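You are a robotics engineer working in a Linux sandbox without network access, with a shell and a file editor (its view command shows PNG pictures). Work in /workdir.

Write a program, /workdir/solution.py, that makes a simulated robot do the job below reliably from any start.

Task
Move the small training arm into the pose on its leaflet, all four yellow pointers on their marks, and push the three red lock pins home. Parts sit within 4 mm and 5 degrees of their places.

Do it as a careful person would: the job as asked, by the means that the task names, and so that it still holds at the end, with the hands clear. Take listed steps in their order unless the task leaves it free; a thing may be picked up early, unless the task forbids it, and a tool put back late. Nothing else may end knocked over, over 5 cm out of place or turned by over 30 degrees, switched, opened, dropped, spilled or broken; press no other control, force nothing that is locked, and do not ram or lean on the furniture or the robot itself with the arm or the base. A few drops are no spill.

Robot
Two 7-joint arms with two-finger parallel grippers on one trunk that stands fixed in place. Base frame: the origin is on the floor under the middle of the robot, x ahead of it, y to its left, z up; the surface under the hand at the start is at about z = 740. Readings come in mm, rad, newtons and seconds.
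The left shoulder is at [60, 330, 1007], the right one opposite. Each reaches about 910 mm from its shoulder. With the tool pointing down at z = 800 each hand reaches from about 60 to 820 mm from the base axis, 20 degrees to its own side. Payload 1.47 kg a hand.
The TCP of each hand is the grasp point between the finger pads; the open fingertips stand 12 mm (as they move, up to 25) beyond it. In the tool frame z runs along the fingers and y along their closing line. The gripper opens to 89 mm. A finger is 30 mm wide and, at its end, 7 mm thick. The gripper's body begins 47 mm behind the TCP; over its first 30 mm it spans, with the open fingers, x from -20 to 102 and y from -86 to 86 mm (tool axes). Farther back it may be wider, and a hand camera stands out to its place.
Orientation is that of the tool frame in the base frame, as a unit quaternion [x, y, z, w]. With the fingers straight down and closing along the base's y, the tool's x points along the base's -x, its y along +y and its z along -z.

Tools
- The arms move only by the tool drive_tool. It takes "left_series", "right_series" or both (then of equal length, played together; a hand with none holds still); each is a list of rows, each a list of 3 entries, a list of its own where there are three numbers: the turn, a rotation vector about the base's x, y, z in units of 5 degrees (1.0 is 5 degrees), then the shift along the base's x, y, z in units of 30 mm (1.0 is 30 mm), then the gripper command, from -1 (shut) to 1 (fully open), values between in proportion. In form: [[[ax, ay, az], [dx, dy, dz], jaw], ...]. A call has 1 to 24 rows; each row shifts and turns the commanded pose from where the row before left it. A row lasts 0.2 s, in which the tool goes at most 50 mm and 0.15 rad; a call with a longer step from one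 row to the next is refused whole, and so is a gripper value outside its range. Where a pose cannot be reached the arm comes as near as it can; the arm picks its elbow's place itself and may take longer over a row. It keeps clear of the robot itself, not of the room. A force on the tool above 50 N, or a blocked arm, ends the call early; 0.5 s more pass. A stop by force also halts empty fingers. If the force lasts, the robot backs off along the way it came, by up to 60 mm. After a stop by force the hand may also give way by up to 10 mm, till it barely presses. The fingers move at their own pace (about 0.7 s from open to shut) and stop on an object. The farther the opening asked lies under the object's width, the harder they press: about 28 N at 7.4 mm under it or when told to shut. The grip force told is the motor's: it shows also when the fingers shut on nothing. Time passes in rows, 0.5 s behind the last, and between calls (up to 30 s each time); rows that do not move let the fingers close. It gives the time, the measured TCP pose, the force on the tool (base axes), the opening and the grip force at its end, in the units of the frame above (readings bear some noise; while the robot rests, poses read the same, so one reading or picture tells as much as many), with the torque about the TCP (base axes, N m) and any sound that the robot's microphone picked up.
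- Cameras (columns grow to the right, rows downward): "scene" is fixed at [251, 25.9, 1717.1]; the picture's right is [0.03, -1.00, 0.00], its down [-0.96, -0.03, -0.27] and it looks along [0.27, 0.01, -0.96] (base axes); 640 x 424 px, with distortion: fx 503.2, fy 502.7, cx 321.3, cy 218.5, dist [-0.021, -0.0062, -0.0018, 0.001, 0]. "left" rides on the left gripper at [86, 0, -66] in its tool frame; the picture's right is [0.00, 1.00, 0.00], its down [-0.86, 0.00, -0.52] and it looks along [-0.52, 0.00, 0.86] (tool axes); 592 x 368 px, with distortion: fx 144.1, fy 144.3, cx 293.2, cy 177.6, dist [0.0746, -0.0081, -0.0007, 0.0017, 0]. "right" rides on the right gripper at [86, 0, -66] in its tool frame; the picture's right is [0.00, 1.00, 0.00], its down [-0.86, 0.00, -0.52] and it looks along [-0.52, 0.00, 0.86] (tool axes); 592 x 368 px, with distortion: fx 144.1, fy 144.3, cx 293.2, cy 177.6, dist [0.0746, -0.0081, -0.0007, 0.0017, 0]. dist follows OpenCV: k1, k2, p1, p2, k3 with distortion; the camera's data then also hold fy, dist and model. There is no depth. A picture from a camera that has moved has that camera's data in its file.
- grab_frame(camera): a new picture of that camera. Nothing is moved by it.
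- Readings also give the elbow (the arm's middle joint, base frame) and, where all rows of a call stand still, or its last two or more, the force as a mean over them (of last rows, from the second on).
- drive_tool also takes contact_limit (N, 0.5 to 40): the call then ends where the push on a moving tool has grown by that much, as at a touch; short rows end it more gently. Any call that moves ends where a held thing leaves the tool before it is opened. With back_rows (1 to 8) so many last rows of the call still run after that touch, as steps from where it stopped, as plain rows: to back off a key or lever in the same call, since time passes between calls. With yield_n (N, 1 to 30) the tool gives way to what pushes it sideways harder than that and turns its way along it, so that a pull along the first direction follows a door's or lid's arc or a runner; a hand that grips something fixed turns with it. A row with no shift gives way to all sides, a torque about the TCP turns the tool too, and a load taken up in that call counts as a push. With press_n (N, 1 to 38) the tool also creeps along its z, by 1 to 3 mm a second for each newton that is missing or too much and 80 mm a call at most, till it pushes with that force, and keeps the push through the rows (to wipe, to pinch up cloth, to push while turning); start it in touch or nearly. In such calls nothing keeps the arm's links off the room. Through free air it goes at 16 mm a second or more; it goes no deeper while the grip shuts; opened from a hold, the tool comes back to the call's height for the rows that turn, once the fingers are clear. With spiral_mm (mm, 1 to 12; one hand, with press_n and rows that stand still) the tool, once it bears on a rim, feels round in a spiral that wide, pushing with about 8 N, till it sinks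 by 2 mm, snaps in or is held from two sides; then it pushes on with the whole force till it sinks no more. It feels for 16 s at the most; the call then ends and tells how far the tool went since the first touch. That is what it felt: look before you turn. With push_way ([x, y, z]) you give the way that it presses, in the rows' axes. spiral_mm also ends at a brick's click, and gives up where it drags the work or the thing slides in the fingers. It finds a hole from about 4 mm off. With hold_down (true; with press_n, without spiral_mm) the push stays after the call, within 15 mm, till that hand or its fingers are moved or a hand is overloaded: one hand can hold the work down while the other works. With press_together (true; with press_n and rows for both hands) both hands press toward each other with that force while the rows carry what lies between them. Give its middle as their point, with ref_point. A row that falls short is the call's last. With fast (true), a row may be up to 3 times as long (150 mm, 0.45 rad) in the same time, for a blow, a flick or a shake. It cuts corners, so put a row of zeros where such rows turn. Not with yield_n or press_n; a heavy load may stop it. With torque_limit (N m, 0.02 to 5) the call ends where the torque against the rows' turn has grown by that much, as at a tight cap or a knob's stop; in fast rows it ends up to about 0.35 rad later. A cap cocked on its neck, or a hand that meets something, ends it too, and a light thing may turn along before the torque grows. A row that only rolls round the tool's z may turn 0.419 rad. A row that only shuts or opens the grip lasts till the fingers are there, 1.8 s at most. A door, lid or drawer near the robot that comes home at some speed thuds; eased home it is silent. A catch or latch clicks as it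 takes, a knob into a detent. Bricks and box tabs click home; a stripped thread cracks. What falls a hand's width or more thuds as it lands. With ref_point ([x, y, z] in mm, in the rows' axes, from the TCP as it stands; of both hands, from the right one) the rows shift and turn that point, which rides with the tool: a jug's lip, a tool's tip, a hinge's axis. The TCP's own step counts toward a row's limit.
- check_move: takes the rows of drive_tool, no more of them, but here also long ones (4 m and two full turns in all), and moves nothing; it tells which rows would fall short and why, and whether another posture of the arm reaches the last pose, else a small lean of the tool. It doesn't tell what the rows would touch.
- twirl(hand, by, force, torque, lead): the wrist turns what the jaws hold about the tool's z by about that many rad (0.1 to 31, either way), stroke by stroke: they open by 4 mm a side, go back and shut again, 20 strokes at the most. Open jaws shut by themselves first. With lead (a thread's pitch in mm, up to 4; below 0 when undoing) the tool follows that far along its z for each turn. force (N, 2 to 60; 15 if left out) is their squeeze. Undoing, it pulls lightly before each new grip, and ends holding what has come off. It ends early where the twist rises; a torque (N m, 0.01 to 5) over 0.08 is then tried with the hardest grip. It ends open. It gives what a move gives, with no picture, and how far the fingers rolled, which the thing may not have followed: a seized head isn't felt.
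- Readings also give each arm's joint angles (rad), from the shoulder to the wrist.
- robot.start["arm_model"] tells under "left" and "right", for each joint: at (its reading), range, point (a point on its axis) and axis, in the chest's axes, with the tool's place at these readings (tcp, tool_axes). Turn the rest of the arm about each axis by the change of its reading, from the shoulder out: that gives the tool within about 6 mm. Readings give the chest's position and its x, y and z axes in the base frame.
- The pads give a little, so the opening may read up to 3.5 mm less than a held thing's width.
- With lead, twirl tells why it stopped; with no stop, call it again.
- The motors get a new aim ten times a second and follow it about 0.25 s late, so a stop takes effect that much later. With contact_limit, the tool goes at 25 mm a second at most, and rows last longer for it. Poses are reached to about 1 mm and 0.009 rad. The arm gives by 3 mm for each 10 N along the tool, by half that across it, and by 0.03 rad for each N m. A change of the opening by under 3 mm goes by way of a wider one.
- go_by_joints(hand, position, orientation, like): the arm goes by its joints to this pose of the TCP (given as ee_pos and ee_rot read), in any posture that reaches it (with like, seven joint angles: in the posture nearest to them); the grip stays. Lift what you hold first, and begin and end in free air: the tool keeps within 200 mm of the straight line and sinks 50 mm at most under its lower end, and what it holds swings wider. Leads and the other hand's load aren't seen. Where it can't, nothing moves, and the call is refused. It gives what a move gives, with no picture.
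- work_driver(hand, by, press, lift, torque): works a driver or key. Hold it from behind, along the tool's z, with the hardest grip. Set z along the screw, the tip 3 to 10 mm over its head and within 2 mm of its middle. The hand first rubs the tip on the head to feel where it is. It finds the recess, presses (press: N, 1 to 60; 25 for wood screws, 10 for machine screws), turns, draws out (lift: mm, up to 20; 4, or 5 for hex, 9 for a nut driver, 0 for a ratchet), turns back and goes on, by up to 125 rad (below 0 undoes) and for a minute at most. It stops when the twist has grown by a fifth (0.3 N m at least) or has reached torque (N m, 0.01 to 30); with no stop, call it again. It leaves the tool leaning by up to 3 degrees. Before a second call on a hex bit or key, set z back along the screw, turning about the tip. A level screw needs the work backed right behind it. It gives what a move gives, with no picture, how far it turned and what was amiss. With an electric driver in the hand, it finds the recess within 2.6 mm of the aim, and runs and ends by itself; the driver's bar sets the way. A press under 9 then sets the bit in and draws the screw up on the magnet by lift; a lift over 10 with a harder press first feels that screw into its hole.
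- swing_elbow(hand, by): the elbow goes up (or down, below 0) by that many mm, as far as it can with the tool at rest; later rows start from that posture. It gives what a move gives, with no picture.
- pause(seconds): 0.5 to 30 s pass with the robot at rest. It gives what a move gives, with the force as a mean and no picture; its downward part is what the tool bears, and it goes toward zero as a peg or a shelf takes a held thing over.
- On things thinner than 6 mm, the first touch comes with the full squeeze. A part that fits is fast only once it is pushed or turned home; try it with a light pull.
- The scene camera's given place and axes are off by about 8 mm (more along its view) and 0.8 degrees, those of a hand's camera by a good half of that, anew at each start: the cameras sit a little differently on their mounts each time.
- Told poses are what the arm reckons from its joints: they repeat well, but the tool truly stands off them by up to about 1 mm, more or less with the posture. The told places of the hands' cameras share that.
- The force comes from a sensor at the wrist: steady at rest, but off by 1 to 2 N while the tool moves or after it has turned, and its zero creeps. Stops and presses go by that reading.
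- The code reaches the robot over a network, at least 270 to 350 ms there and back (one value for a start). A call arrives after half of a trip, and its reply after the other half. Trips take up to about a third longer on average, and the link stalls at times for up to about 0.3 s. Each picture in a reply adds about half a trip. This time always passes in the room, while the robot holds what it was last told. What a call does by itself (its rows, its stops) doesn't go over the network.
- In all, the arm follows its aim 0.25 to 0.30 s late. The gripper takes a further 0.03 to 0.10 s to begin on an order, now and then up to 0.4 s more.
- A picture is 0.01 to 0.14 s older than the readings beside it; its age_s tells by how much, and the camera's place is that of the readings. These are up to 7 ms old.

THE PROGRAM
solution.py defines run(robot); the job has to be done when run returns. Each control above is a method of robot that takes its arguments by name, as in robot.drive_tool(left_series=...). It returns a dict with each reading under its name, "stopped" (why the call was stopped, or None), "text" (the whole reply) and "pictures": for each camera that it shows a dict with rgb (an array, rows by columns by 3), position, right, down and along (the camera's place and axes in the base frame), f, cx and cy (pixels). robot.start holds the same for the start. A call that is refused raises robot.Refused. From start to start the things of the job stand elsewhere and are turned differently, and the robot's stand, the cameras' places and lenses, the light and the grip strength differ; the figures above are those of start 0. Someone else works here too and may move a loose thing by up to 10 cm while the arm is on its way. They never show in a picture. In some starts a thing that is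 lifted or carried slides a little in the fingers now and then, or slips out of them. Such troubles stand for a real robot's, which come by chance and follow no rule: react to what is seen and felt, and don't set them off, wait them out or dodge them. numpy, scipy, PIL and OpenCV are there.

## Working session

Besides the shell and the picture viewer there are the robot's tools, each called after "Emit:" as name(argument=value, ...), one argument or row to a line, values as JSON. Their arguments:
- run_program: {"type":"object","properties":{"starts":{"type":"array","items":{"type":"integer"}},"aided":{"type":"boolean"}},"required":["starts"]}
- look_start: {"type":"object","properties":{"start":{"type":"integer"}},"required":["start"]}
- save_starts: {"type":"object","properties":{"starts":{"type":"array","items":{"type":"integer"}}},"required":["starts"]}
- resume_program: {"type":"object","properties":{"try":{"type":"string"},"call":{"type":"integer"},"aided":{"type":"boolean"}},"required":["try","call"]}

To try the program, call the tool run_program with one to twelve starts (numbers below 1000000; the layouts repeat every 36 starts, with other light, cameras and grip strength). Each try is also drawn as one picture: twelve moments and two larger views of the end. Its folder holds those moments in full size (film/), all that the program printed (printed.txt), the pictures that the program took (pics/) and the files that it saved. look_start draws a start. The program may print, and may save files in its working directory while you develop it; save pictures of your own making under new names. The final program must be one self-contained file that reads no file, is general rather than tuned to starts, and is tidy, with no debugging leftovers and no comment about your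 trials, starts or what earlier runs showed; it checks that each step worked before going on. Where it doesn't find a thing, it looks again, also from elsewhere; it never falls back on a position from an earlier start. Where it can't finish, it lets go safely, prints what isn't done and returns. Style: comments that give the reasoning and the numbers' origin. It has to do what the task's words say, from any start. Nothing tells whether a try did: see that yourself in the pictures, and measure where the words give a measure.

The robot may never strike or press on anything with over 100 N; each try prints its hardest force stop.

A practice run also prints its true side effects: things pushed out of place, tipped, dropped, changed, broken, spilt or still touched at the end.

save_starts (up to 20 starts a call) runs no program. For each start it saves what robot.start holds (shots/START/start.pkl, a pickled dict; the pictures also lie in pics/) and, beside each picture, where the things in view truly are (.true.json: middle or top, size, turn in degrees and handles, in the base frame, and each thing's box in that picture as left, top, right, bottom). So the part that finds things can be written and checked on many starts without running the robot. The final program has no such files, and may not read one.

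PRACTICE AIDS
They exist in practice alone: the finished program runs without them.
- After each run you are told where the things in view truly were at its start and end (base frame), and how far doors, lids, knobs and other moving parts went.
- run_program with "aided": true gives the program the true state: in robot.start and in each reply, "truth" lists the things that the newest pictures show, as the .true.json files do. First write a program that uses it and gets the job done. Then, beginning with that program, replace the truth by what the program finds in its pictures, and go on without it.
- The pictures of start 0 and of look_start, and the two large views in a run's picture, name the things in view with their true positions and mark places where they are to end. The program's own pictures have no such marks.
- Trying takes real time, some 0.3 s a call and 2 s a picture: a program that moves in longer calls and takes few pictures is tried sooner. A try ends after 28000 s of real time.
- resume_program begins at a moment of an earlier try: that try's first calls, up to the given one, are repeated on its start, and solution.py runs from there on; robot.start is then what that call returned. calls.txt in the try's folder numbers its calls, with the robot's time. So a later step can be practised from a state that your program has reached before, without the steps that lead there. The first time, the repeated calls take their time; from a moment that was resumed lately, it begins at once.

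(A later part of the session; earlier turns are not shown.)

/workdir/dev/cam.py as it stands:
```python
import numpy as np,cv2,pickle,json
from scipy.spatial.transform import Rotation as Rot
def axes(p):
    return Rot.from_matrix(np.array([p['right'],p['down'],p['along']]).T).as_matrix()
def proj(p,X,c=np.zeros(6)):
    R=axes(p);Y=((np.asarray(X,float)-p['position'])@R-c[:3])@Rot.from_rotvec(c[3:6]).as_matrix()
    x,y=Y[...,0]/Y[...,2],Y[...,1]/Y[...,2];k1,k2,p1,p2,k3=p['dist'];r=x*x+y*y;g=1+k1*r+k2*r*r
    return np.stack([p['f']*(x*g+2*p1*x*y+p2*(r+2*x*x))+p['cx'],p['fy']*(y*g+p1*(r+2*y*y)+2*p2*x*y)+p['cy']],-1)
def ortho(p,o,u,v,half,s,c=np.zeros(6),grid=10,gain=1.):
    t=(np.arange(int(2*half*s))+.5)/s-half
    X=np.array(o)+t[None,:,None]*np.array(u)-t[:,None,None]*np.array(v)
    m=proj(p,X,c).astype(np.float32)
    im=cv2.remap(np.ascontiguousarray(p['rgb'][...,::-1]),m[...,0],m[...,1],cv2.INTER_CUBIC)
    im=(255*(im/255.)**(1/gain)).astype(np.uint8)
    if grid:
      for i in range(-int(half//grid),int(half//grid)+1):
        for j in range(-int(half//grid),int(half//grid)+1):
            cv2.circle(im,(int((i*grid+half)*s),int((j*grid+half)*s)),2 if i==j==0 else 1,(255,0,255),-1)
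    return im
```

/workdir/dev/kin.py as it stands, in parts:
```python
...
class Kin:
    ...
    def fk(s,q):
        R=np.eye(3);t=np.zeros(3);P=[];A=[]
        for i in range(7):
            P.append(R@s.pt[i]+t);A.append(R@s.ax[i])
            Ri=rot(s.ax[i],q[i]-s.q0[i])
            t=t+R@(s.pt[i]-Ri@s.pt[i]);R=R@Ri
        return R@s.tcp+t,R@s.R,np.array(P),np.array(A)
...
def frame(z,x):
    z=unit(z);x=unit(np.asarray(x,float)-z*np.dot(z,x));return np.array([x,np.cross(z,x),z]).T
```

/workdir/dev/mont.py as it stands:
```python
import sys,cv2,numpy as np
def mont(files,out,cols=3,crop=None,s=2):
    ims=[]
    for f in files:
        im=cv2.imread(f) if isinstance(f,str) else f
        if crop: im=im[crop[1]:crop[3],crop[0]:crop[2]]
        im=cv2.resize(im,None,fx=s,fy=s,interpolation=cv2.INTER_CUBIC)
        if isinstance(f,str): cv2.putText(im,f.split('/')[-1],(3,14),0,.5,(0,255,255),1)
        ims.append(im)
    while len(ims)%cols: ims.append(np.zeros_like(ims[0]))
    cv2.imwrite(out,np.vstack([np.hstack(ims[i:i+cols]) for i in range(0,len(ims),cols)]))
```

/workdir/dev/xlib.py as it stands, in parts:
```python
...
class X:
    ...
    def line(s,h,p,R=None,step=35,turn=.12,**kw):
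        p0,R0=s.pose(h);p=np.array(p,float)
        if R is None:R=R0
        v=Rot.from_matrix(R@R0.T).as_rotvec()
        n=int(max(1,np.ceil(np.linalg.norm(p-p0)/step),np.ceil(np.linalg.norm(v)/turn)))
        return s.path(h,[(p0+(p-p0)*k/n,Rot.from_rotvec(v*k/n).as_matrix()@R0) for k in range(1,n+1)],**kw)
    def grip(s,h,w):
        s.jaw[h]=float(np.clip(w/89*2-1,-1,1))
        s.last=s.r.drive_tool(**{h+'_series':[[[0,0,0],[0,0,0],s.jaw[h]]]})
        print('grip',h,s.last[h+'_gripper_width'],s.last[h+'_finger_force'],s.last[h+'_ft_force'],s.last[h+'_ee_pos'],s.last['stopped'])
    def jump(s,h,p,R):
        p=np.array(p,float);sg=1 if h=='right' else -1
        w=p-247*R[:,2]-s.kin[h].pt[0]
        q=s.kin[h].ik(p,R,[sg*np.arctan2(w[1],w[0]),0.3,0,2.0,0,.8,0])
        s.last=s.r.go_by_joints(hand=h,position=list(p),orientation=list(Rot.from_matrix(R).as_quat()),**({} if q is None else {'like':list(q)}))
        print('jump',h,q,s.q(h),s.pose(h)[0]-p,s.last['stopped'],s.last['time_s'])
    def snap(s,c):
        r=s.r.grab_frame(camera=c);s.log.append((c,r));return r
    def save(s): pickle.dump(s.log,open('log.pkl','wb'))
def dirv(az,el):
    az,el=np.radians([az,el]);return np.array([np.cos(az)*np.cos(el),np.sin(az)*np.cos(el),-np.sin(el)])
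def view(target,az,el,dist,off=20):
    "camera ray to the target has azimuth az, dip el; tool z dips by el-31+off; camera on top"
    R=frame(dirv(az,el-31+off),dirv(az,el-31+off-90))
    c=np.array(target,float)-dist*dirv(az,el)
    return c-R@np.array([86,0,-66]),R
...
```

Emit:
run_program(
  starts=[8],
  aided=true,
)

```text
start 8: the program crashed; ended at 117 s after 50 calls; force stops 0; side effects: none; picture: runs/006_start8/film.png
truly, at the start (base frame, mm): lock pin middle [746.0, 154.0, 748.0], turned 75.0 degrees; lock pin middle [545.0, 31.0, 748.0], turned 109.0 degrees; lock pin middle [615.0, -9.0, 748.0], turned -119.0 degrees; green forearm middle [667.0, -146.0, 903.0], turned to -96.0 degrees (shut -105.0, open 20.0); orange claw middle [626.0, -97.0, 829.0], turned to 45.0 degrees (shut -80.0, open 80.0); blue upper arm middle [698.0, -182.0, 871.0], turned to 43.0 degrees (shut 30.0, open 120.0); training arm turntable middle [725.0, -216.0, 819.0], turned to 40.0 degrees (shut -60.0, open 60.0); spacer sleeve middle [560.0, 530.0, 754.0], turned 90.0 degrees; brass thumb nut middle [555.0, 455.0, 748.0], turned 90.0 degrees; brass thumb nut middle [549.0, 395.0, 748.0], turned 90.0 degrees
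truly, at the end (base frame, mm): lock pin middle [746.0, 154.0, 748.0], turned 75.0 degrees; lock pin middle [545.0, 31.0, 748.0], turned 109.0 degrees; lock pin middle [615.0, -9.0, 748.0], turned -119.0 degrees; green forearm middle [667.0, -146.0, 903.0], turned to -96.0 degrees (shut -105.0, open 20.0); blue upper arm middle [698.0, -182.0, 871.0], turned to 43.0 degrees (shut 30.0, open 120.0); training arm turntable middle [725.0, -216.0, 819.0], turned to 40.0 degrees (shut -60.0, open 60.0); orange claw middle [626.0, -97.0, 829.0], turned to 45.0 degrees (shut -80.0, open 80.0); black lead middle [625.0, -430.0, 743.0]; black plug middle [722.0, -403.0, 746.0], turned -90.0 degrees; spacer sleeve middle [560.0, 530.0, 754.0], turned 90.0 degrees; black plug middle [722.0, -457.0, 746.0], turned -90.0 degrees; brass thumb nut middle [555.0, 455.0, 748.0], turned 90.0 degrees; brass thumb nut middle [549.0, 395.0, 748.0], turned 90.0 degrees; red plug middle [722.0, -513.0, 746.0], turned -90.0 degrees; red lead middle [625.0, -540.0, 743.0]; leaflet middle [947.0, -107.0, 873.0], turned -86.0 degrees
truly, parts that move: green forearm turns from -105 (shut) to 20 (open) degrees: -96 at the start, -96 to -96 on the way, -96 at the end; orange claw turns from -80 (shut) to 80 (open) degrees: 45 at the start, 45 to 45 on the way, 45 at the end; blue upper arm turns from 30 (shut) to 120 (open) degrees: 43 at the start, 43 to 43 on the way, 43 at the end; training arm turntable turns from -60 (shut) to 60 (open) degrees: 40 at the start, 40 to 40 on the way, 40 at the end
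3.9, 1290.9] [ 0.58 -0.71  0.73] 67.0
[-0.33 -0.4   0.59  2.42  0.32  0.56 -0.12] [0.0, -279.0, 1294.0] [-0.4  0.5 -0.1] 68.7
JUMP [ 0.13  0.13  0.08  2.61  0.15 -1.09 -0.07] [ 1.43  1.19 -1.72  2.57 -0.33 -1.2   1.35] [149.1, -69.8, 1122.0] 72.7
still [ 1.43  1.19 -1.72  2.57 -0.33 -1.2   1.35]
[ 1.43  1.18 -1.73  2.57 -0.35 -1.21  1.34] [149.1, -72.9, 1127.0] [ 0.2 -0.1  1.1] 78.7
[ 1.43  1.19 -1.71  2.57 -0.33 -1.2   1.34] [148.0, -71.0, 1123.1] [ 0.1  0.3 -0.6] 80.0
[ 1.48  1.12 -1.84  2.54 -0.47 -1.15  1.36] [134.9, -78.1, 1147.0] [-0.2  0.3 -0.2] 85.2
[ 1.43  1.2  -1.71  2.57 -0.32 -1.21  1.35] [150.2, -70.0, 1120.2] [ 0.  -0.3 -0.1] 86.3
[ 1.59  1.32 -1.59  2.68  0.11 -0.94  1.45] [107.1, -45.0, 1078.9] [-0.09  0.18 -0.23] 87.8
[ 1.19  1.39 -1.53  2.55 -0.03 -1.55  1.42] [214.9, -80.9, 1059.1] [ 0.14  0.42 -0.46] 89.7
[ 1.33  1.34 -1.82  2.51 -0.54 -1.51  1.32] [177.0, -68.1, 1085.9] [-0.36 -0.67  0.79] 91.4
[ 1.4   1.31 -1.76  2.56 -0.35 -1.25  1.48] [159.2, -62.1, 1090.9] [ 0.   0.1 -0.4] 92.9
JUMP [ 2.18 -0.42 -1.82  2.59  0.28 -1.16 -0.51] [ 2.18 -0.44 -1.81  2.58  0.29 -1.17 -0.53] [179.1, -413.1, 1267.0] 96.3
still [ 2.18 -0.44 -1.81  2.58  0.29 -1.17 -0.53]
[ 2.15 -0.41 -1.78  2.58  0.3  -1.14 -0.52] [172.1, -409.1, 1271.1] [0.  0.1 0.3] 102.4
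[ 2.17 -0.43 -1.81  2.58  0.29 -1.16 -0.53] [177.8, -411.1, 1268.2] [0.1 0.1 0.6] 103.8
[ 1.88 -0.3  -1.52  2.58  0.33 -1.01 -0.47] [134.9, -394.0, 1288.0] [ 0.2 -0.5 -0.1] 108.7
[ 2.18 -0.42 -1.83  2.59  0.28 -1.16 -0.51] [176.9, -408.1, 1270.0] [ 0.1  0.5 -0.4] 110.0
[ 1.84 -0.44 -1.61  2.62 -0.09 -0.85 -0.43] [144.1, -439.0, 1270.8] [-0.53  0.83  0.71] 111.6
[ 1.96 -0.49 -1.76  2.49 -0.03 -0.89 -0.47] [164.0, -445.3, 1261.2] [ 0.88 -1.6  -0.72] 112.9
[ 2.24 -0.77 -1.89  2.55 -0.1  -1.43 -0.48] [233.0, -467.8, 1206.0] [-0.57  0.84  0.31] 114.7
[ 2.15 -0.49 -1.77  2.58  0.3  -1.19 -0.59] [184.0, -424.9, 1260.0] [-0.2  0.2  0. ] 116.4
Traceback (most recent call last):
  File "solution.py", line 102, in run
    try: x.last=robot.go_by_joints(hand=h,position=list(p0),orientation=list(Rot.from_matrix(R0).as_quat()),like=list(q))
                                                                                                                 ~~~~^^^
TypeError: 'NoneType' object is not iterable
```

```bash
cd /workdir; cut -c1-220 $(ls -d runs/* | tail -1)/printed.txt | head -60
```

```text
JUMP [ 0.13 -0.34  0.15  2.43 -0.01  0.52  0.13] [ 0.14 -0.33  0.14  2.43 -0.01  0.53  0.12] [13.1, -328.9, 1301.0] 3.8
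still [ 0.14 -0.33  0.14  2.43 -0.01  0.53  0.12]
[ 0.14 -0.34  0.14  2.42 -0.01  0.54  0.12] [11.2, -330.0, 1300.9] [ 0.1 -0.3  0.1] 9.9
[ 0.14 -0.34  0.14  2.43 -0.01  0.53  0.12] [12.1, -329.1, 1300.9] [ 0.5 -0.2  1. ] 11.2
[ 0.14 -0.37  0.13  2.34 -0.01  0.65  0.11] [2.0, -330.9, 1298.9] [0.  0.  0.6] 16.1
[ 0.13 -0.33  0.15  2.43 -0.03  0.53  0.13] [12.1, -328.0, 1301.1] [-0.3  0.6 -0.3] 17.3
[ 0.12 -0.16  0.16  2.26 -0.2   0.75 -0.07] [64.0, -321.0, 1305.1] [ 0.24 -1.18 -0.28] 19.0
[ 0.13 -0.24  0.14  2.27  0.19  0.7   0.35] [40.9, -325.1, 1304.1] [0.07 0.84 0.71] 21.4
[ 0.09 -0.15  0.14  2.08 -0.15  0.93  0.07] [67.9, -322.0, 1303.9] [-0.19 -0.69 -0.47] 23.3
[ 0.14 -0.34  0.15  2.43 -0.03  0.52  0.14] [11.0, -329.0, 1301.0] [-0.8  0.5 -0.3] 24.8
JUMP [ 0.69 -0.36 -0.38  2.42 -0.36  0.56  0.38] [ 0.66 -0.35 -0.35  2.42 -0.34  0.55  0.36] [28.0, -377.0, 1299.1] 26.5
still [ 0.65 -0.35 -0.35  2.42 -0.34  0.55  0.36]
[ 0.65 -0.36 -0.35  2.41 -0.34  0.57  0.36] [25.9, -378.0, 1299.0] [ 0.   0.3 -0.2] 32.5
[ 0.65 -0.35 -0.35  2.41 -0.34  0.56  0.36] [28.1, -376.8, 1299.1] [ 0.3 -0.3 -0.2] 33.7
[ 0.66 -0.39 -0.33  2.33 -0.31  0.68  0.34] [19.0, -382.9, 1296.9] [-0.1 -0.3  0.5] 38.8
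[ 0.64 -0.35 -0.34  2.43 -0.33  0.54  0.36] [26.0, -376.9, 1298.9] [ 0.  -0.1  0.1] 39.9
[ 0.62 -0.27 -0.26  2.4  -0.46  0.7   0.35] [43.0, -358.9, 1303.1] [ 0.42 -0.01 -0.17] 41.4
[ 0.82 -0.38 -0.61  2.28  0.14  0.71 -0.08] [35.9, -401.0, 1295.1] [ 0.37  0.41 -0.88] 43.4
[ 0.61 -0.28 -0.36  2.46 -0.17  0.41  0.33] [44.0, -364.0, 1302.1] [-0.08 -0.21  0.79] 44.9
[ 0.58 -0.34 -0.27  2.42 -0.3   0.55  0.34] [25.1, -370.0, 1300.0] [ 0.  -0.1  0.2] 46.3
JUMP [-0.4  -0.42  0.66  2.42  0.37  0.56 -0.16] [-0.36 -0.41  0.62  2.42  0.35  0.55 -0.14] [-1.0, -274.1, 1293.0] 48.5
still [-0.36 -0.41  0.62  2.42  0.35  0.55 -0.14]
[-0.36 -0.41  0.62  2.4   0.34  0.58 -0.14] [-2.2, -274.1, 1293.0] [ 0.2  0.  -0.1] 54.6
[-0.37 -0.41  0.63  2.41  0.34  0.56 -0.13] [-0.9, -274.0, 1293.0] [0.3 0.1 0.9] 55.7
[-0.36 -0.45  0.58  2.33  0.33  0.68 -0.14] [-12.1, -272.0, 1290.0] [0.  0.  1.1] 60.8
[-0.35 -0.41  0.62  2.42  0.33  0.55 -0.12] [-2.1, -275.1, 1293.0] [-0.4  0.4 -0.4] 61.9
[-0.5  -0.43  0.81  2.24  0.17  0.77  0.15] [0.0, -253.9, 1288.1] [-0.17 -1.16  0.18] 63.3
[ 0.   -0.36  0.26  2.55  0.88  0.29 -0.68] [5.1, -316.9, 1299.0] [-0.14  1.17 -0.53] 64.9
[-0.54 -0.39  0.88  2.14  0.06  1.04  0.36] [12.0, -253.9, 1290.9] [ 0.58 -0.71  0.73] 67.0
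[-0.33 -0.4   0.59  2.42  0.32  0.56 -0.12] [0.0, -279.0, 1294.0] [-0.4  0.5 -0.1] 68.7
JUMP [ 0.13  0.13  0.08  2.61  0.15 -1.09 -0.07] [ 1.43  1.19 -1.72  2.57 -0.33 -1.2   1.35] [149.1, -69.8, 1122.0] 72.7
still [ 1.43  1.19 -1.72  2.57 -0.33 -1.2   1.35]
[ 1.43  1.18 -1.73  2.57 -0.35 -1.21  1.34] [149.1, -72.9, 1127.0] [ 0.2 -0.1  1.1] 78.7
[ 1.43  1.19 -1.71  2.57 -0.33 -1.2   1.34] [148.0, -71.0, 1123.1] [ 0.1  0.3 -0.6] 80.0
[ 1.48  1.12 -1.84  2.54 -0.47 -1.15  1.36] [134.9, -78.1, 1147.0] [-0.2  0.3 -0.2] 85.2
[ 1.43  1.2  -1.71  2.57 -0.32 -1.21  1.35] [150.2, -70.0, 1120.2] [ 0.  -0.3 -0.1] 86.3
[ 1.59  1.32 -1.59  2.68  0.11 -0.94  1.45] [107.1, -45.0, 1078.9] [-0.09  0.18 -0.23] 87.8
[ 1.19  1.39 -1.53  2.55 -0.03 -1.55  1.42] [214.9, -80.9, 1059.1] [ 0.14  0.42 -0.46] 89.7
[ 1.33  1.34 -1.82  2.51 -0.54 -1.51  1.32] [177.0, -68.1, 1085.9] [-0.36 -0.67  0.79] 91.4
[ 1.4   1.31 -1.76  2.56 -0.35 -1.25  1.48] [159.2, -62.1, 1090.9] [ 0.   0.1 -0.4] 92.9
JUMP [ 2.18 -0.42 -1.82  2.59  0.28 -1.16 -0.51] [ 2.18 -0.44 -1.81  2.58  0.29 -1.17 -0.53] [179.1, -413.1, 1267.0] 96.3
still [ 2.18 -0.44 -1.81  2.58  0.29 -1.17 -0.53]
[ 2.15 -0.41 -1.78  2.58  0.3  -1.14 -0.52] [172.1, -409.1, 1271.1] [0.  0.1 0.3] 102.4
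[ 2.17 -0.43 -1.81  2.58  0.29 -1.16 -0.53] [177.8, -411.1, 1268.2] [0.1 0.1 0.6] 103.8
[ 1.88 -0.3  -1.52  2.58  0.33 -1.01 -0.47] [134.9, -394.0, 1288.0] [ 0.2 -0.5 -0.1] 108.7
[ 2.18 -0.42 -1.83  2.59  0.28 -1.16 -0.51] [176.9, -408.1, 1270.0] [ 0.1  0.5 -0.4] 110.0
[ 1.84 -0.44 -1.61  2.62 -0.09 -0.85 -0.43] [144.1, -439.0, 1270.8] [-0.53  0.83  0.71] 111.6
[ 1.96 -0.49 -1.76  2.49 -0.03 -0.89 -0.47] [164.0, -445.3, 1261.2] [ 0.88 -1.6  -0.72] 112.9
[ 2.24 -0.77 -1.89  2.55 -0.1  -1.43 -0.48] [233.0, -467.8, 1206.0] [-0.57  0.84  0.31] 114.7
[ 2.15 -0.49 -1.77  2.58  0.3  -1.19 -0.59] [184.0, -424.9, 1260.0] [-0.2  0.2  0. ] 116.4
Traceback (most recent call last):
  File "solution.py", line 102, in run
    try: x.last=robot.go_by_joints(hand=h,position=list(p0),orientation=list(Rot.from_matrix(R0).as_quat()),like=list(q))
                                                                                                                 ~~~~^^^
TypeError: 'NoneType' object is not iterable
```

```bash
cd /workdir/dev; cat > ikfit.py <<'E'
from kin import *
import pickle,re
np.set_printoptions(precision=2,suppress=True,linewidth=200)
k=Kin(pickle.load(open('../shots/0/start.pkl','rb')),'right')
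def follow(q,p1,R1,W,n=40):
    q=np.array(q);p0,R0,_,_=k.fk(q);v=Rot.from_matrix(R1@R0.T).as_rotvec()
    for i in range(1,n+1):
        p=p0+(p1-p0)*i/n;R=Rot.from_rotvec(v*i/n).as_matrix()@R0
        for it in range(3):
            a,B,P,A=k.fk(q)
            e=np.r_[(p-a)/300,Rot.from_matrix(R@B.T).as_rotvec()]
            J=np.vstack([np.cross(A,a-P).T/300,A.T])*W
            q=q+W*(J.T@np.linalg.solve(J@J.T+1e-4*np.eye(6),e))
    return q
pairs=[]
prev=None
for l in open('../runs/006_start8/printed.txt'):
    m=re.match(r'(still )?\[([^\]]*)\]',l)
    if not m: prev=None;continue
    q=np.array(m[2].split(),float)
    if prev is not None: pairs.append((prev,q))
    prev=q
prev=np.array([ 0.29,-0.5,-0.08,2.77,0.62,0.34,-0.94])
for l in open('../runs/004_start0/printed.txt'):
    m=re.match(r'\[([^\]]*)\]',l)
    if l.startswith('jump left'):break
    if m: q=np.array(m[1].split(),float);pairs.append((prev,q));prev=q
qs=np.array([[ 0.24,0.03,0.01,2.77,2.66,1.27,-2.34],[ 0.11,0.29,0.09,2.74,2.64,1.46,-2.46],[-0.18,0.5,0.62,2.49,3.06,1.31,-2.77],[-0.47,0.78,0.93,2.44,3.1,1.37,-3.08]])
pairs+=list(zip(qs[:-1],qs[1:]))
for a,b in pairs:
    if np.abs(a-b).max()<.2: continue
    f=follow(a,*k.fk(b)[:2],np.ones(7))
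    print(b,b-a,f-b)
E
python3 ikfit.py
```

```text
[ 0.12 -0.16  0.16  2.26 -0.2   0.75 -0.07] [-0.01  0.17  0.01 -0.17 -0.17  0.22 -0.2 ] [-0. -0.  0.  0.  0. -0. -0.]
[ 0.13 -0.24  0.14  2.27  0.19  0.7   0.35] [ 0.01 -0.08 -0.02  0.01  0.39 -0.05  0.42] [-0. -0.  0. -0.  0.  0. -0.]
[ 0.09 -0.15  0.14  2.08 -0.15  0.93  0.07] [-0.04  0.09  0.   -0.19 -0.34  0.23 -0.28] [ 0.  0. -0. -0. -0.  0.  0.]
[ 0.14 -0.34  0.15  2.43 -0.03  0.52  0.14] [ 0.05 -0.19  0.01  0.35  0.12 -0.41  0.07] [ 0.  0. -0. -0. -0.  0.  0.]
[ 0.82 -0.38 -0.61  2.28  0.14  0.71 -0.08] [ 0.2  -0.11 -0.35 -0.12  0.6   0.01 -0.43] [-0.01  0.    0.01 -0.    0.01  0.   -0.01]
[ 0.61 -0.28 -0.36  2.46 -0.17  0.41  0.33] [-0.21  0.1   0.25  0.18 -0.31 -0.3   0.41] [ 0.01 -0.   -0.01 -0.   -0.01  0.    0.01]
[-0.5  -0.43  0.81  2.24  0.17  0.77  0.15] [-0.15 -0.02  0.19 -0.18 -0.16  0.22  0.27] [ 0.02  0.01 -0.01  0.   -0.01 -0.    0.01]
[ 0.   -0.36  0.26  2.55  0.88  0.29 -0.68] [ 0.5   0.07 -0.55  0.31  0.71 -0.48 -0.83] [-0.01 -0.    0.01 -0.    0.01  0.   -0.  ]
[-0.54 -0.39  0.88  2.14  0.06  1.04  0.36] [-0.54 -0.03  0.62 -0.41 -0.82  0.75  1.04] [-0.02 -0.01  0.01 -0.    0.01  0.   -0.01]
[-0.33 -0.4   0.59  2.42  0.32  0.56 -0.12] [ 0.21 -0.01 -0.29  0.28  0.26 -0.48 -0.48] [-0.01 -0.    0.01 -0.    0.01  0.   -0.  ]
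[ 1.59  1.32 -1.59  2.68  0.11 -0.94  1.45] [0.16 0.12 0.12 0.11 0.43 0.27 0.1 ] [-0.    0.01 -0.01  0.   -0.01  0.    0.02]
[ 1.19  1.39 -1.53  2.55 -0.03 -1.55  1.42] [-0.4   0.07  0.06 -0.13 -0.14 -0.61 -0.03] [-0.   -0.01  0.    0.   -0.    0.   -0.01]
[ 1.33  1.34 -1.82  2.51 -0.54 -1.51  1.32] [ 0.14 -0.05 -0.29 -0.04 -0.51  0.04 -0.1 ] [-0.02  0.07 -0.02 -0.01  0.02 -0.03  0.07]
[ 1.4   1.31 -1.76  2.56 -0.35 -1.25  1.48] [ 0.07 -0.03  0.06  0.05  0.19  0.26  0.16] [ 0. -0.  0.  0.  0.  0. -0.]
[ 1.88 -0.3  -1.52  2.58  0.33 -1.01 -0.47] [-0.29  0.13  0.29  0.    0.04  0.15  0.06] [-0.  0. -0.  0. -0.  0.  0.]
[ 2.18 -0.42 -1.83  2.59  0.28 -1.16 -0.51] [ 0.3  -0.12 -0.31  0.01 -0.05 -0.15 -0.04] [-0.01 -0.02  0.02 -0.    0.   -0.   -0.02]
[ 1.84 -0.44 -1.61  2.62 -0.09 -0.85 -0.43] [-0.34 -0.02  0.22  0.03 -0.37  0.31  0.08] [-0.   -0.01  0.    0.    0.01  0.   -0.01]
[ 2.24 -0.77 -1.89  2.55 -0.1  -1.43 -0.48] [ 0.28 -0.28 -0.13  0.06 -0.07 -0.54 -0.01] [ 0.  0. -0. -0.  0. -0.  0.]
[ 2.15 -0.49 -1.77  2.58  0.3  -1.19 -0.59] [-0.09  0.28  0.12  0.03  0.4   0.24 -0.11] [-0. -0.  0. -0.  0. -0. -0.]
[ 1.3  -0.21 -1.25  2.62  1.91  0.47 -2.57] [ 1.01  0.29 -1.17 -0.15  1.29  0.13 -1.63] [-0.19  0.07  0.19  0.01  0.    0.07  0.04]
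[ 0.98  0.54 -1.12  2.47  2.    1.23 -2.48] [-0.32  0.75  0.13 -0.15  0.09  0.76  0.09] [-0.02 -0.02  0.02 -0.   -0.01 -0.02 -0.01]
[ 1.35  0.11 -1.27  2.64  2.09  0.89 -2.62] [ 0.37 -0.43 -0.15  0.17  0.09 -0.34 -0.14] [ 0.02  0.01 -0.02  0.    0.    0.01  0.  ]
[ 2.14  0.23 -1.46  2.53  2.92  0.11 -2.59] [ 0.73 -0.19 -0.41 -0.09  0.53 -0.83 -0.02] [-0.07 -0.09  0.   -0.01  0.24 -0.01 -0.35]
[ 2.53  0.33 -1.93  2.57  2.59  0.09 -2.21] [ 0.39  0.1  -0.47  0.04 -0.33 -0.02  0.38] [ 0.07 -0.07 -0.12 -0.03  0.19 -0.03 -0.27]
[ 1.87  0.27 -1.42  2.52  2.63  0.14 -2.3 ] [-0.66 -0.06  0.51 -0.05  0.04  0.05 -0.09] [ 0.01  0.01 -0.01  0.   -0.02  0.01  0.03]
[ 1.95 -0.02 -1.95  2.6   1.95  0.55 -2.5 ] [ 0.08 -0.29 -0.53  0.08 -0.68  0.41 -0.2 ] [-0.05 -0.    0.05 -0.   -0.   -0.   -0.  ]
[ 2.13 -0.69 -2.31  2.1   0.86  0.8  -2.31] [ 0.18 -0.67 -0.36 -0.5  -1.09  0.25  0.19] [ 0.03  0.02 -0.03 -0.    0.03  0.02 -0.01]
[ 2.1  -0.07 -2.01  2.54  1.13  0.27 -1.7 ] [ 0.12  0.5   0.2   0.33  0.17 -0.63  0.66] [ 0.04  0.01 -0.04 -0.    0.01  0.01 -0.01]
[ 2.32 -0.04 -2.15  2.57  0.07  0.28 -0.25] [ 0.22  0.03 -0.14  0.03 -1.06  0.01  1.45] [ 0.02  0.   -0.02 -0.    0.    0.   -0.  ]
[ 2.58  0.64 -2.4   2.47  0.57  0.85 -0.33] [ 0.26  0.68 -0.25 -0.1   0.5   0.57 -0.08] [-0.01  0.01  0.01 -0.    0.01  0.01 -0.01]
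[ 0.11  0.29  0.09  2.74  2.64  1.46 -2.46] [-0.13  0.26  0.08 -0.03 -0.02  0.19 -0.12] [ 0.11 -0.   -0.1   0.    0.01  0.01  0.02]
[-0.18  0.5   0.62  2.49  3.06  1.31 -2.77] [-0.29  0.21  0.53 -0.25  0.42 -0.15 -0.31] [ 0.42 -0.09 -0.38  0.    0.08  0.01  0.17]
[-0.47  0.78  0.93  2.44  3.1   1.37 -3.08] [-0.29  0.28  0.31 -0.05  0.04  0.06 -0.31] [ 0.33 -0.21 -0.28 -0.    0.13 -0.01  0.24]
```

```bash
cd /workdir; cat > dev/e4.py <<'E'
def run(robot):
    x=X(robot);h='right'
    x.jump(h,[430,-130,900],frame([0,0,-1],[1,0,0]))
    x.jump('left',*view([430,-130,970],-90,15,230,15))
    x.snap('left')
    x.grip(h,16);x.snap('left');x.snap(h)
    x.line(h,[430,-130,900],frame([0,0,-1],[0,-1,0]));x.snap('left')
    x.grip(h,40);x.snap('left');x.snap(h)
    x.grip(h,89);x.snap('left')
    x.line(h,[430,-130,900],frame([0,0,-1],[1,0,0]))
    x.line('left',*view([430,-130,1050],-90,0,330,0));x.snap('left');x.snap('scene')
    x.line('left',*view([430,-130,760],-90,45,190,30))
    for w,t in [(89,0),(40,0),(28,0),(16,0),(0,0),(16,12),(16,-12),(16,-45)]:
        x.grip(h,w)
        R=frame(dirv(0,90+t),dirv(0,t))
        x.line(h,[430,-130,778],R,quiet=True)
        r=x.line(h,[430,-130,748],R,step=1.3,contact_limit=3);print(w,t)
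        x.snap('left')
        x.line(h,[430,-130,778],R,quiet=True)
    print(r['text'])
    x.save()
E
cat dev/kin.py dev/xlib.py dev/e4.py > solution.py
```

```text
(no output)
```

Emit:
run_program(
  starts=[8],
  aided=true,
)

```text
start 8: the program ran to its end; ended at 98 s after 58 calls; force stops 0; side effects: none; picture: runs/007_start8/film.png
truly, at the start (base frame, mm): lock pin middle [746.0, 154.0, 748.0], turned 75.0 degrees; lock pin middle [545.0, 31.0, 748.0], turned 109.0 degrees; lock pin middle [615.0, -9.0, 748.0], turned -119.0 degrees; green forearm middle [667.0, -146.0, 903.0], turned to -96.0 degrees (shut -105.0, open 20.0); orange claw middle [626.0, -97.0, 829.0], turned to 45.0 degrees (shut -80.0, open 80.0); blue upper arm middle [698.0, -182.0, 871.0], turned to 43.0 degrees (shut 30.0, open 120.0); training arm turntable middle [725.0, -216.0, 819.0], turned to 40.0 degrees (shut -60.0, open 60.0); spacer sleeve middle [560.0, 530.0, 754.0], turned 90.0 degrees; brass thumb nut middle [555.0, 455.0, 748.0], turned 90.0 degrees; brass thumb nut middle [549.0, 395.0, 748.0], turned 90.0 degrees
truly, at the end (base frame, mm): lock pin middle [746.0, 154.0, 748.0], turned 75.0 degrees; lock pin middle [545.0, 31.0, 748.0], turned 109.0 degrees; lock pin middle [615.0, -9.0, 748.0], turned -119.0 degrees; orange claw middle [626.0, -97.0, 829.0], turned to 45.0 degrees (shut -80.0, open 80.0); green forearm middle [667.0, -146.0, 903.0], turned to -96.0 degrees (shut -105.0, open 20.0); blue upper arm middle [698.0, -182.0, 871.0], turned to 43.0 degrees (shut 30.0, open 120.0); training arm turntable middle [725.0, -216.0, 819.0], turned to 40.0 degrees (shut -60.0, open 60.0); brass thumb nut middle [555.0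, 335.0, 748.0], turned 90.0 degrees; black lead middle [625.0, -430.0, 743.0]; blue gear motor middle [655.0, 335.0, 751.0], turned -90.0 degrees; brass thumb nut middle [549.0, 395.0, 748.0], turned 90.0 degrees; black plug middle [722.0, -403.0, 746.0], turned -90.0 degrees; black plug middle [722.0, -457.0, 746.0], turned -90.0 degrees; radio module middle [765.0, 310.0, 760.0], turned -88.0 degrees
truly, parts that move: green forearm turns from -105 (shut) to 20 (open) degrees: -96 at the start, -96 to -96 on the way, -96 at the end; orange claw turns from -80 (shut) to 80 (open) degrees: 45 at the start, 45 to 45 on the way, 45 at the end; blue upper arm turns from 30 (shut) to 120 (open) degrees: 43 at the start, 43 to 43 on the way, 43 at the end; training arm turntable turns from -60 (shut) to 60 (open) degrees: 40 at the start, 40 to 40 on the way, 40 at the end
ked; the commanded pose now lies on the row's line, as far along as the tool got
16 0
grip right 0.0 21.9 [0.1, 0.0, -0.1] [430.6, -130.0, 778.1] None
right t 73.2 at [ 430.3 -129.8  764.6] err [ 0.3  0.2 16.6] [ 0.11 -0.11  0.34] F [-0.2, -0.1, 0.5] T [0.01, -0.01, 0.02] w 0.0 21.0 stopped in row 13 (right hand): the force on the tool changed by as much as was asked; the commanded pose now lies on the row's line, as far along as the tool got
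0 0
grip right 16.1 0.0 [-0.1, 0.0, 0.1] [429.5, -129.7, 777.5] None
right t 80.6 at [ 429.7 -130.8  768.2] err [-0.3 -0.8 20.2] [-0.14  0.06 -0.22] F [-0.1, -0.3, 0.7] T [0.0, 0.01, 0.0] w 16.1 0.0 stopped in row 11 (right hand): the force on the tool changed by as much as was asked; the commanded pose now lies on the row's line, as far along as the tool got
16 12
grip right 16.1 0.0 [0.1, 0.1, 0.1] [430.1, -129.8, 777.9] None
right t 88.3 at [ 430.5 -129.2  768.1] err [ 0.5  0.8 20.1] [-0.01 -0.06  0.11] F [0.0, 0.2, 0.2] T [-0.01, 0.03, 0.0] w 16.1 0.1 stopped in row 10 (right hand): the force on the tool changed by as much as was asked; the commanded pose now lies on the row's line, as far along as the tool got
16 -12
grip right 16.1 0.0 [0.0, 0.0, -0.3] [429.7, -130.7, 777.6] None
right t 96.0 at [ 430.2 -130.2  768.3] err [ 0.2 -0.2 20.3] [-0.04 -0.13  0.11] F [0.2, 0.1, 0.3] T [-0.02, 0.01, -0.01] w 16.1 0.0 stopped in row 10 (right hand): the force on the tool changed by as much as was asked; the commanded pose now lies on the row's line, as far along as the tool got
16 -45
time_s: 96.0
left_ee_pos: [429.7, 16.3, 785.9]
left_ee_rot: [-0.651, 0.651, -0.277, -0.275]
left_ft_force: [0.2, -0.4, -0.6]
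left_wrist_torque: [-0.03, 0.09, -0.05]
left_gripper_width: 88.9
left_finger_force: 0.0
left_joint angles: [0.389, 0.319, 0.12, 2.349, 1.543, 0.646, -2.457]
left_elbow: [189.0, 269.9, 1268.8]
right_ee_pos: [430.2, -130.2, 768.3]
right_ee_rot: [0.924, 0.001, 0.384, 0.0]
right_ft_force: [0.2, 0.1, 0.3]
right_wrist_torque: [-0.02, 0.01, -0.01]
right_gripper_width: 16.1
right_finger_force: 0.0
right_joint angles: [2.021, 1.215, -1.367, 2.756, -0.707, -0.689, 1.911]
right_elbow: [-15.1, -57.1, 1099.0]
right joints allow a turn about the tool's z of: [3.84, -1.745]
chest position: [0.1, -0.0, 1007.1]
chest axes: [[1.0, 0.0, 0.0], [0.0, 1.0, 0.0], [0.0, 0.0, 1.0]]
stopped in row 10 (right hand): the force on the tool changed by as much as was asked; the commanded pose now lies on the row's line, as far along as the tool got
```

```bash
cd /workdir; R=$(ls -d runs/* | tail -1); cut -c1-320 $R/printed.txt | head -38; cd dev; cat > v.py <<E
from cam import *
from mont import mont
L=pickle.load(open('../$R/log.pkl','rb'));P=[r['pictures'][c] for c,r in L if c=='left']
mont([ortho(P[i],[430,-130,1000],[-1,0,0],[0,0,1],150,2,grid=20) for i in range(5)]+[ortho(P[5],[430,-130,1100],[-1,0,0],[0,0,1],300,1,grid=50)],'../pics/a.png',3,None,1)
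E
python3 v.py
```

```text
jump right [ 0.55 -0.08 -0.06  2.33 -0.01  0.89  0.5 ] [ 0.72 -0.07 -0.22  2.33 -0.02  0.89  0.51] [-0.3  0.2  0.2] None 4.2
jump left [ 0.12  0.23  0.05  2.44  1.73  1.5  -2.68] [ 0.1   0.23  0.07  2.44  1.72  1.5  -2.68] [ 0.1  -0.07  0.21] None 11.0
grip right 15.6 0.1 [-0.3, 0.0, 0.3] [429.8, -129.7, 900.4] None
right t 18.2 at [ 429.7 -130.5  900.2] err [-0.3 -0.5  0.2] [-0.16 -0.   -0.32] F [-0.3, -0.3, 0.4] T [0.04, -0.05, -0.01] w 15.6 0.0 None
grip right 39.5 0.1 [-0.2, -0.1, 0.3] [429.8, -129.9, 900.2] None
grip right 88.9 0.0 [-0.3, 0.0, 0.2] [429.8, -129.9, 900.2] None
right t 27.1 at [ 429.9 -129.9  900.3] err [-0.1  0.1  0.3] [-0.   -0.11 -0.  ] F [-0.2, 0.0, 0.4] T [0.02, -0.04, -0.02] w 88.9 0.1 None
left t 29.1 at [ 430.2   99.6 1010.6] err [0.2  0.47 0.32] [ 0.08  0.15 -0.1 ] F [0.3, 0.2, 0.0] T [0.03, -0.04, -0.01] w 88.9 0.0 None
left t 33.7 at [429.5  16.1 785.7] err [-0.5  -0.51 -0.94] [ 0.02 -0.18 -0.01] F [0.6, -0.3, -0.2] T [0.01, 0.14, -0.1] w 88.9 0.0 None
grip right 88.9 0.0 [-0.2, 0.0, 0.3] [429.9, -130.1, 900.3] None
right t 41.8 at [ 430.4 -129.7  752.6] err [0.4 0.3 4.6] [-0.    0.11  0.34] F [-0.1, -0.1, 0.1] T [0.03, -0.01, 0.01] w 88.9 0.3 stopped in row 21 (right hand): the force on the tool changed by as much as was asked; the commanded pose now lies on the row's line, as far along as the tool got
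89 0
grip right 40.0 0.1 [-0.2, 0.0, 0.0] [429.1, -130.2, 777.5] None
right t 50.1 at [ 430.7 -129.6  764.5] err [ 0.7  0.4 16.5] [ 0.   -0.11 -0.23] F [0.1, 0.1, 0.5] T [-0.01, 0.01, 0.0] w 40.0 0.1 stopped in row 13 (right hand): the force on the tool changed by as much as was asked; the commanded pose now lies on the row's line, as far along as the tool got
40 0
grip right 28.1 0.0 [-0.1, 0.0, 0.1] [429.7, -130.2, 777.7] None
right t 57.6 at [ 429.7 -130.5  765.3] err [-0.3 -0.5 17.3] [-0.    0.    0.34] F [0.0, 0.1, 0.2] T [-0.01, -0.01, 0.0] w 28.1 0.1 stopped in row 13 (right hand): the force on the tool changed by as much as was asked; the commanded pose now lies on the row's line, as far along as the tool got
28 0
grip right 16.1 0.0 [0.0, -0.2, 0.0] [430.7, -129.5, 778.0] None
right t 65.2 at [ 429.2 -130.4  765.5] err [-0.8 -0.4 17.5] [ 0.   -0.11 -0.23] F [0.2, -0.3, 0.4] T [0.0, 0.01, 0.0] w 16.4 0.1 stopped in row 12 (right hand): the force on the tool changed by as much as was asked; the commanded pose now lies on the row's line, as far along as the tool got
16 0
grip right 0.0 21.9 [0.1, 0.0, -0.1] [430.6, -130.0, 778.1] None
right t 73.2 at [ 430.3 -129.8  764.6] err [ 0.3  0.2 16.6] [ 0.11 -0.11  0.34] F [-0.2, -0.1, 0.5] T [0.01, -0.01, 0.02] w 0.0 21.0 stopped in row 13 (right hand): the force on the tool changed by as much as was asked; the commanded pose now lies on the row's line, as far along as the tool got
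0 0
grip right 16.1 0.0 [-0.1, 0.0, 0.1] [429.5, -129.7, 777.5] None
right t 80.6 at [ 429.7 -130.8  768.2] err [-0.3 -0.8 20.2] [-0.14  0.06 -0.22] F [-0.1, -0.3, 0.7] T [0.0, 0.01, 0.0] w 16.1 0.0 stopped in row 11 (right hand): the force on the tool changed by as much as was asked; the commanded pose now lies on the row's line, as far along as the tool got
16 12
grip right 16.1 0.0 [0.1, 0.1, 0.1] [430.1, -129.8, 777.9] None
right t 88.3 at [ 430.5 -129.2  768.1] err [ 0.5  0.8 20.1] [-0.01 -0.06  0.11] F [0.0, 0.2, 0.2] T [-0.01, 0.03, 0.0] w 16.1 0.1 stopped in row 10 (right hand): the force on the tool changed by as much as was asked; the commanded pose now lies on the row's line, as far along as the tool got
16 -12
grip right 16.1 0.0 [0.0, 0.0, -0.3] [429.7, -130.7, 777.6] None
right t 96.0 at [ 430.2 -130.2  768.3] err [ 0.2 -0.2 20.3] [-0.04 -0.13  0.11] F [0.2, 0.1, 0.3] T [-0.02, 0.01, -0.01] w 16.1 0.0 stopped in row 10 (right hand): the force on the tool changed by as much as was asked; the commanded pose now lies on the row's line, as far along as the tool got
16 -45
time_s: 96.0
left_ee_pos: [429.7, 16.3, 785.9]
left_ee_rot: [-0.651, 0.651, -0.277, -0.275]
left_ft_force: [0.2, -0.4, -0.6]
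left_wrist_torque: [-0.03, 0.09, -0.05]
```

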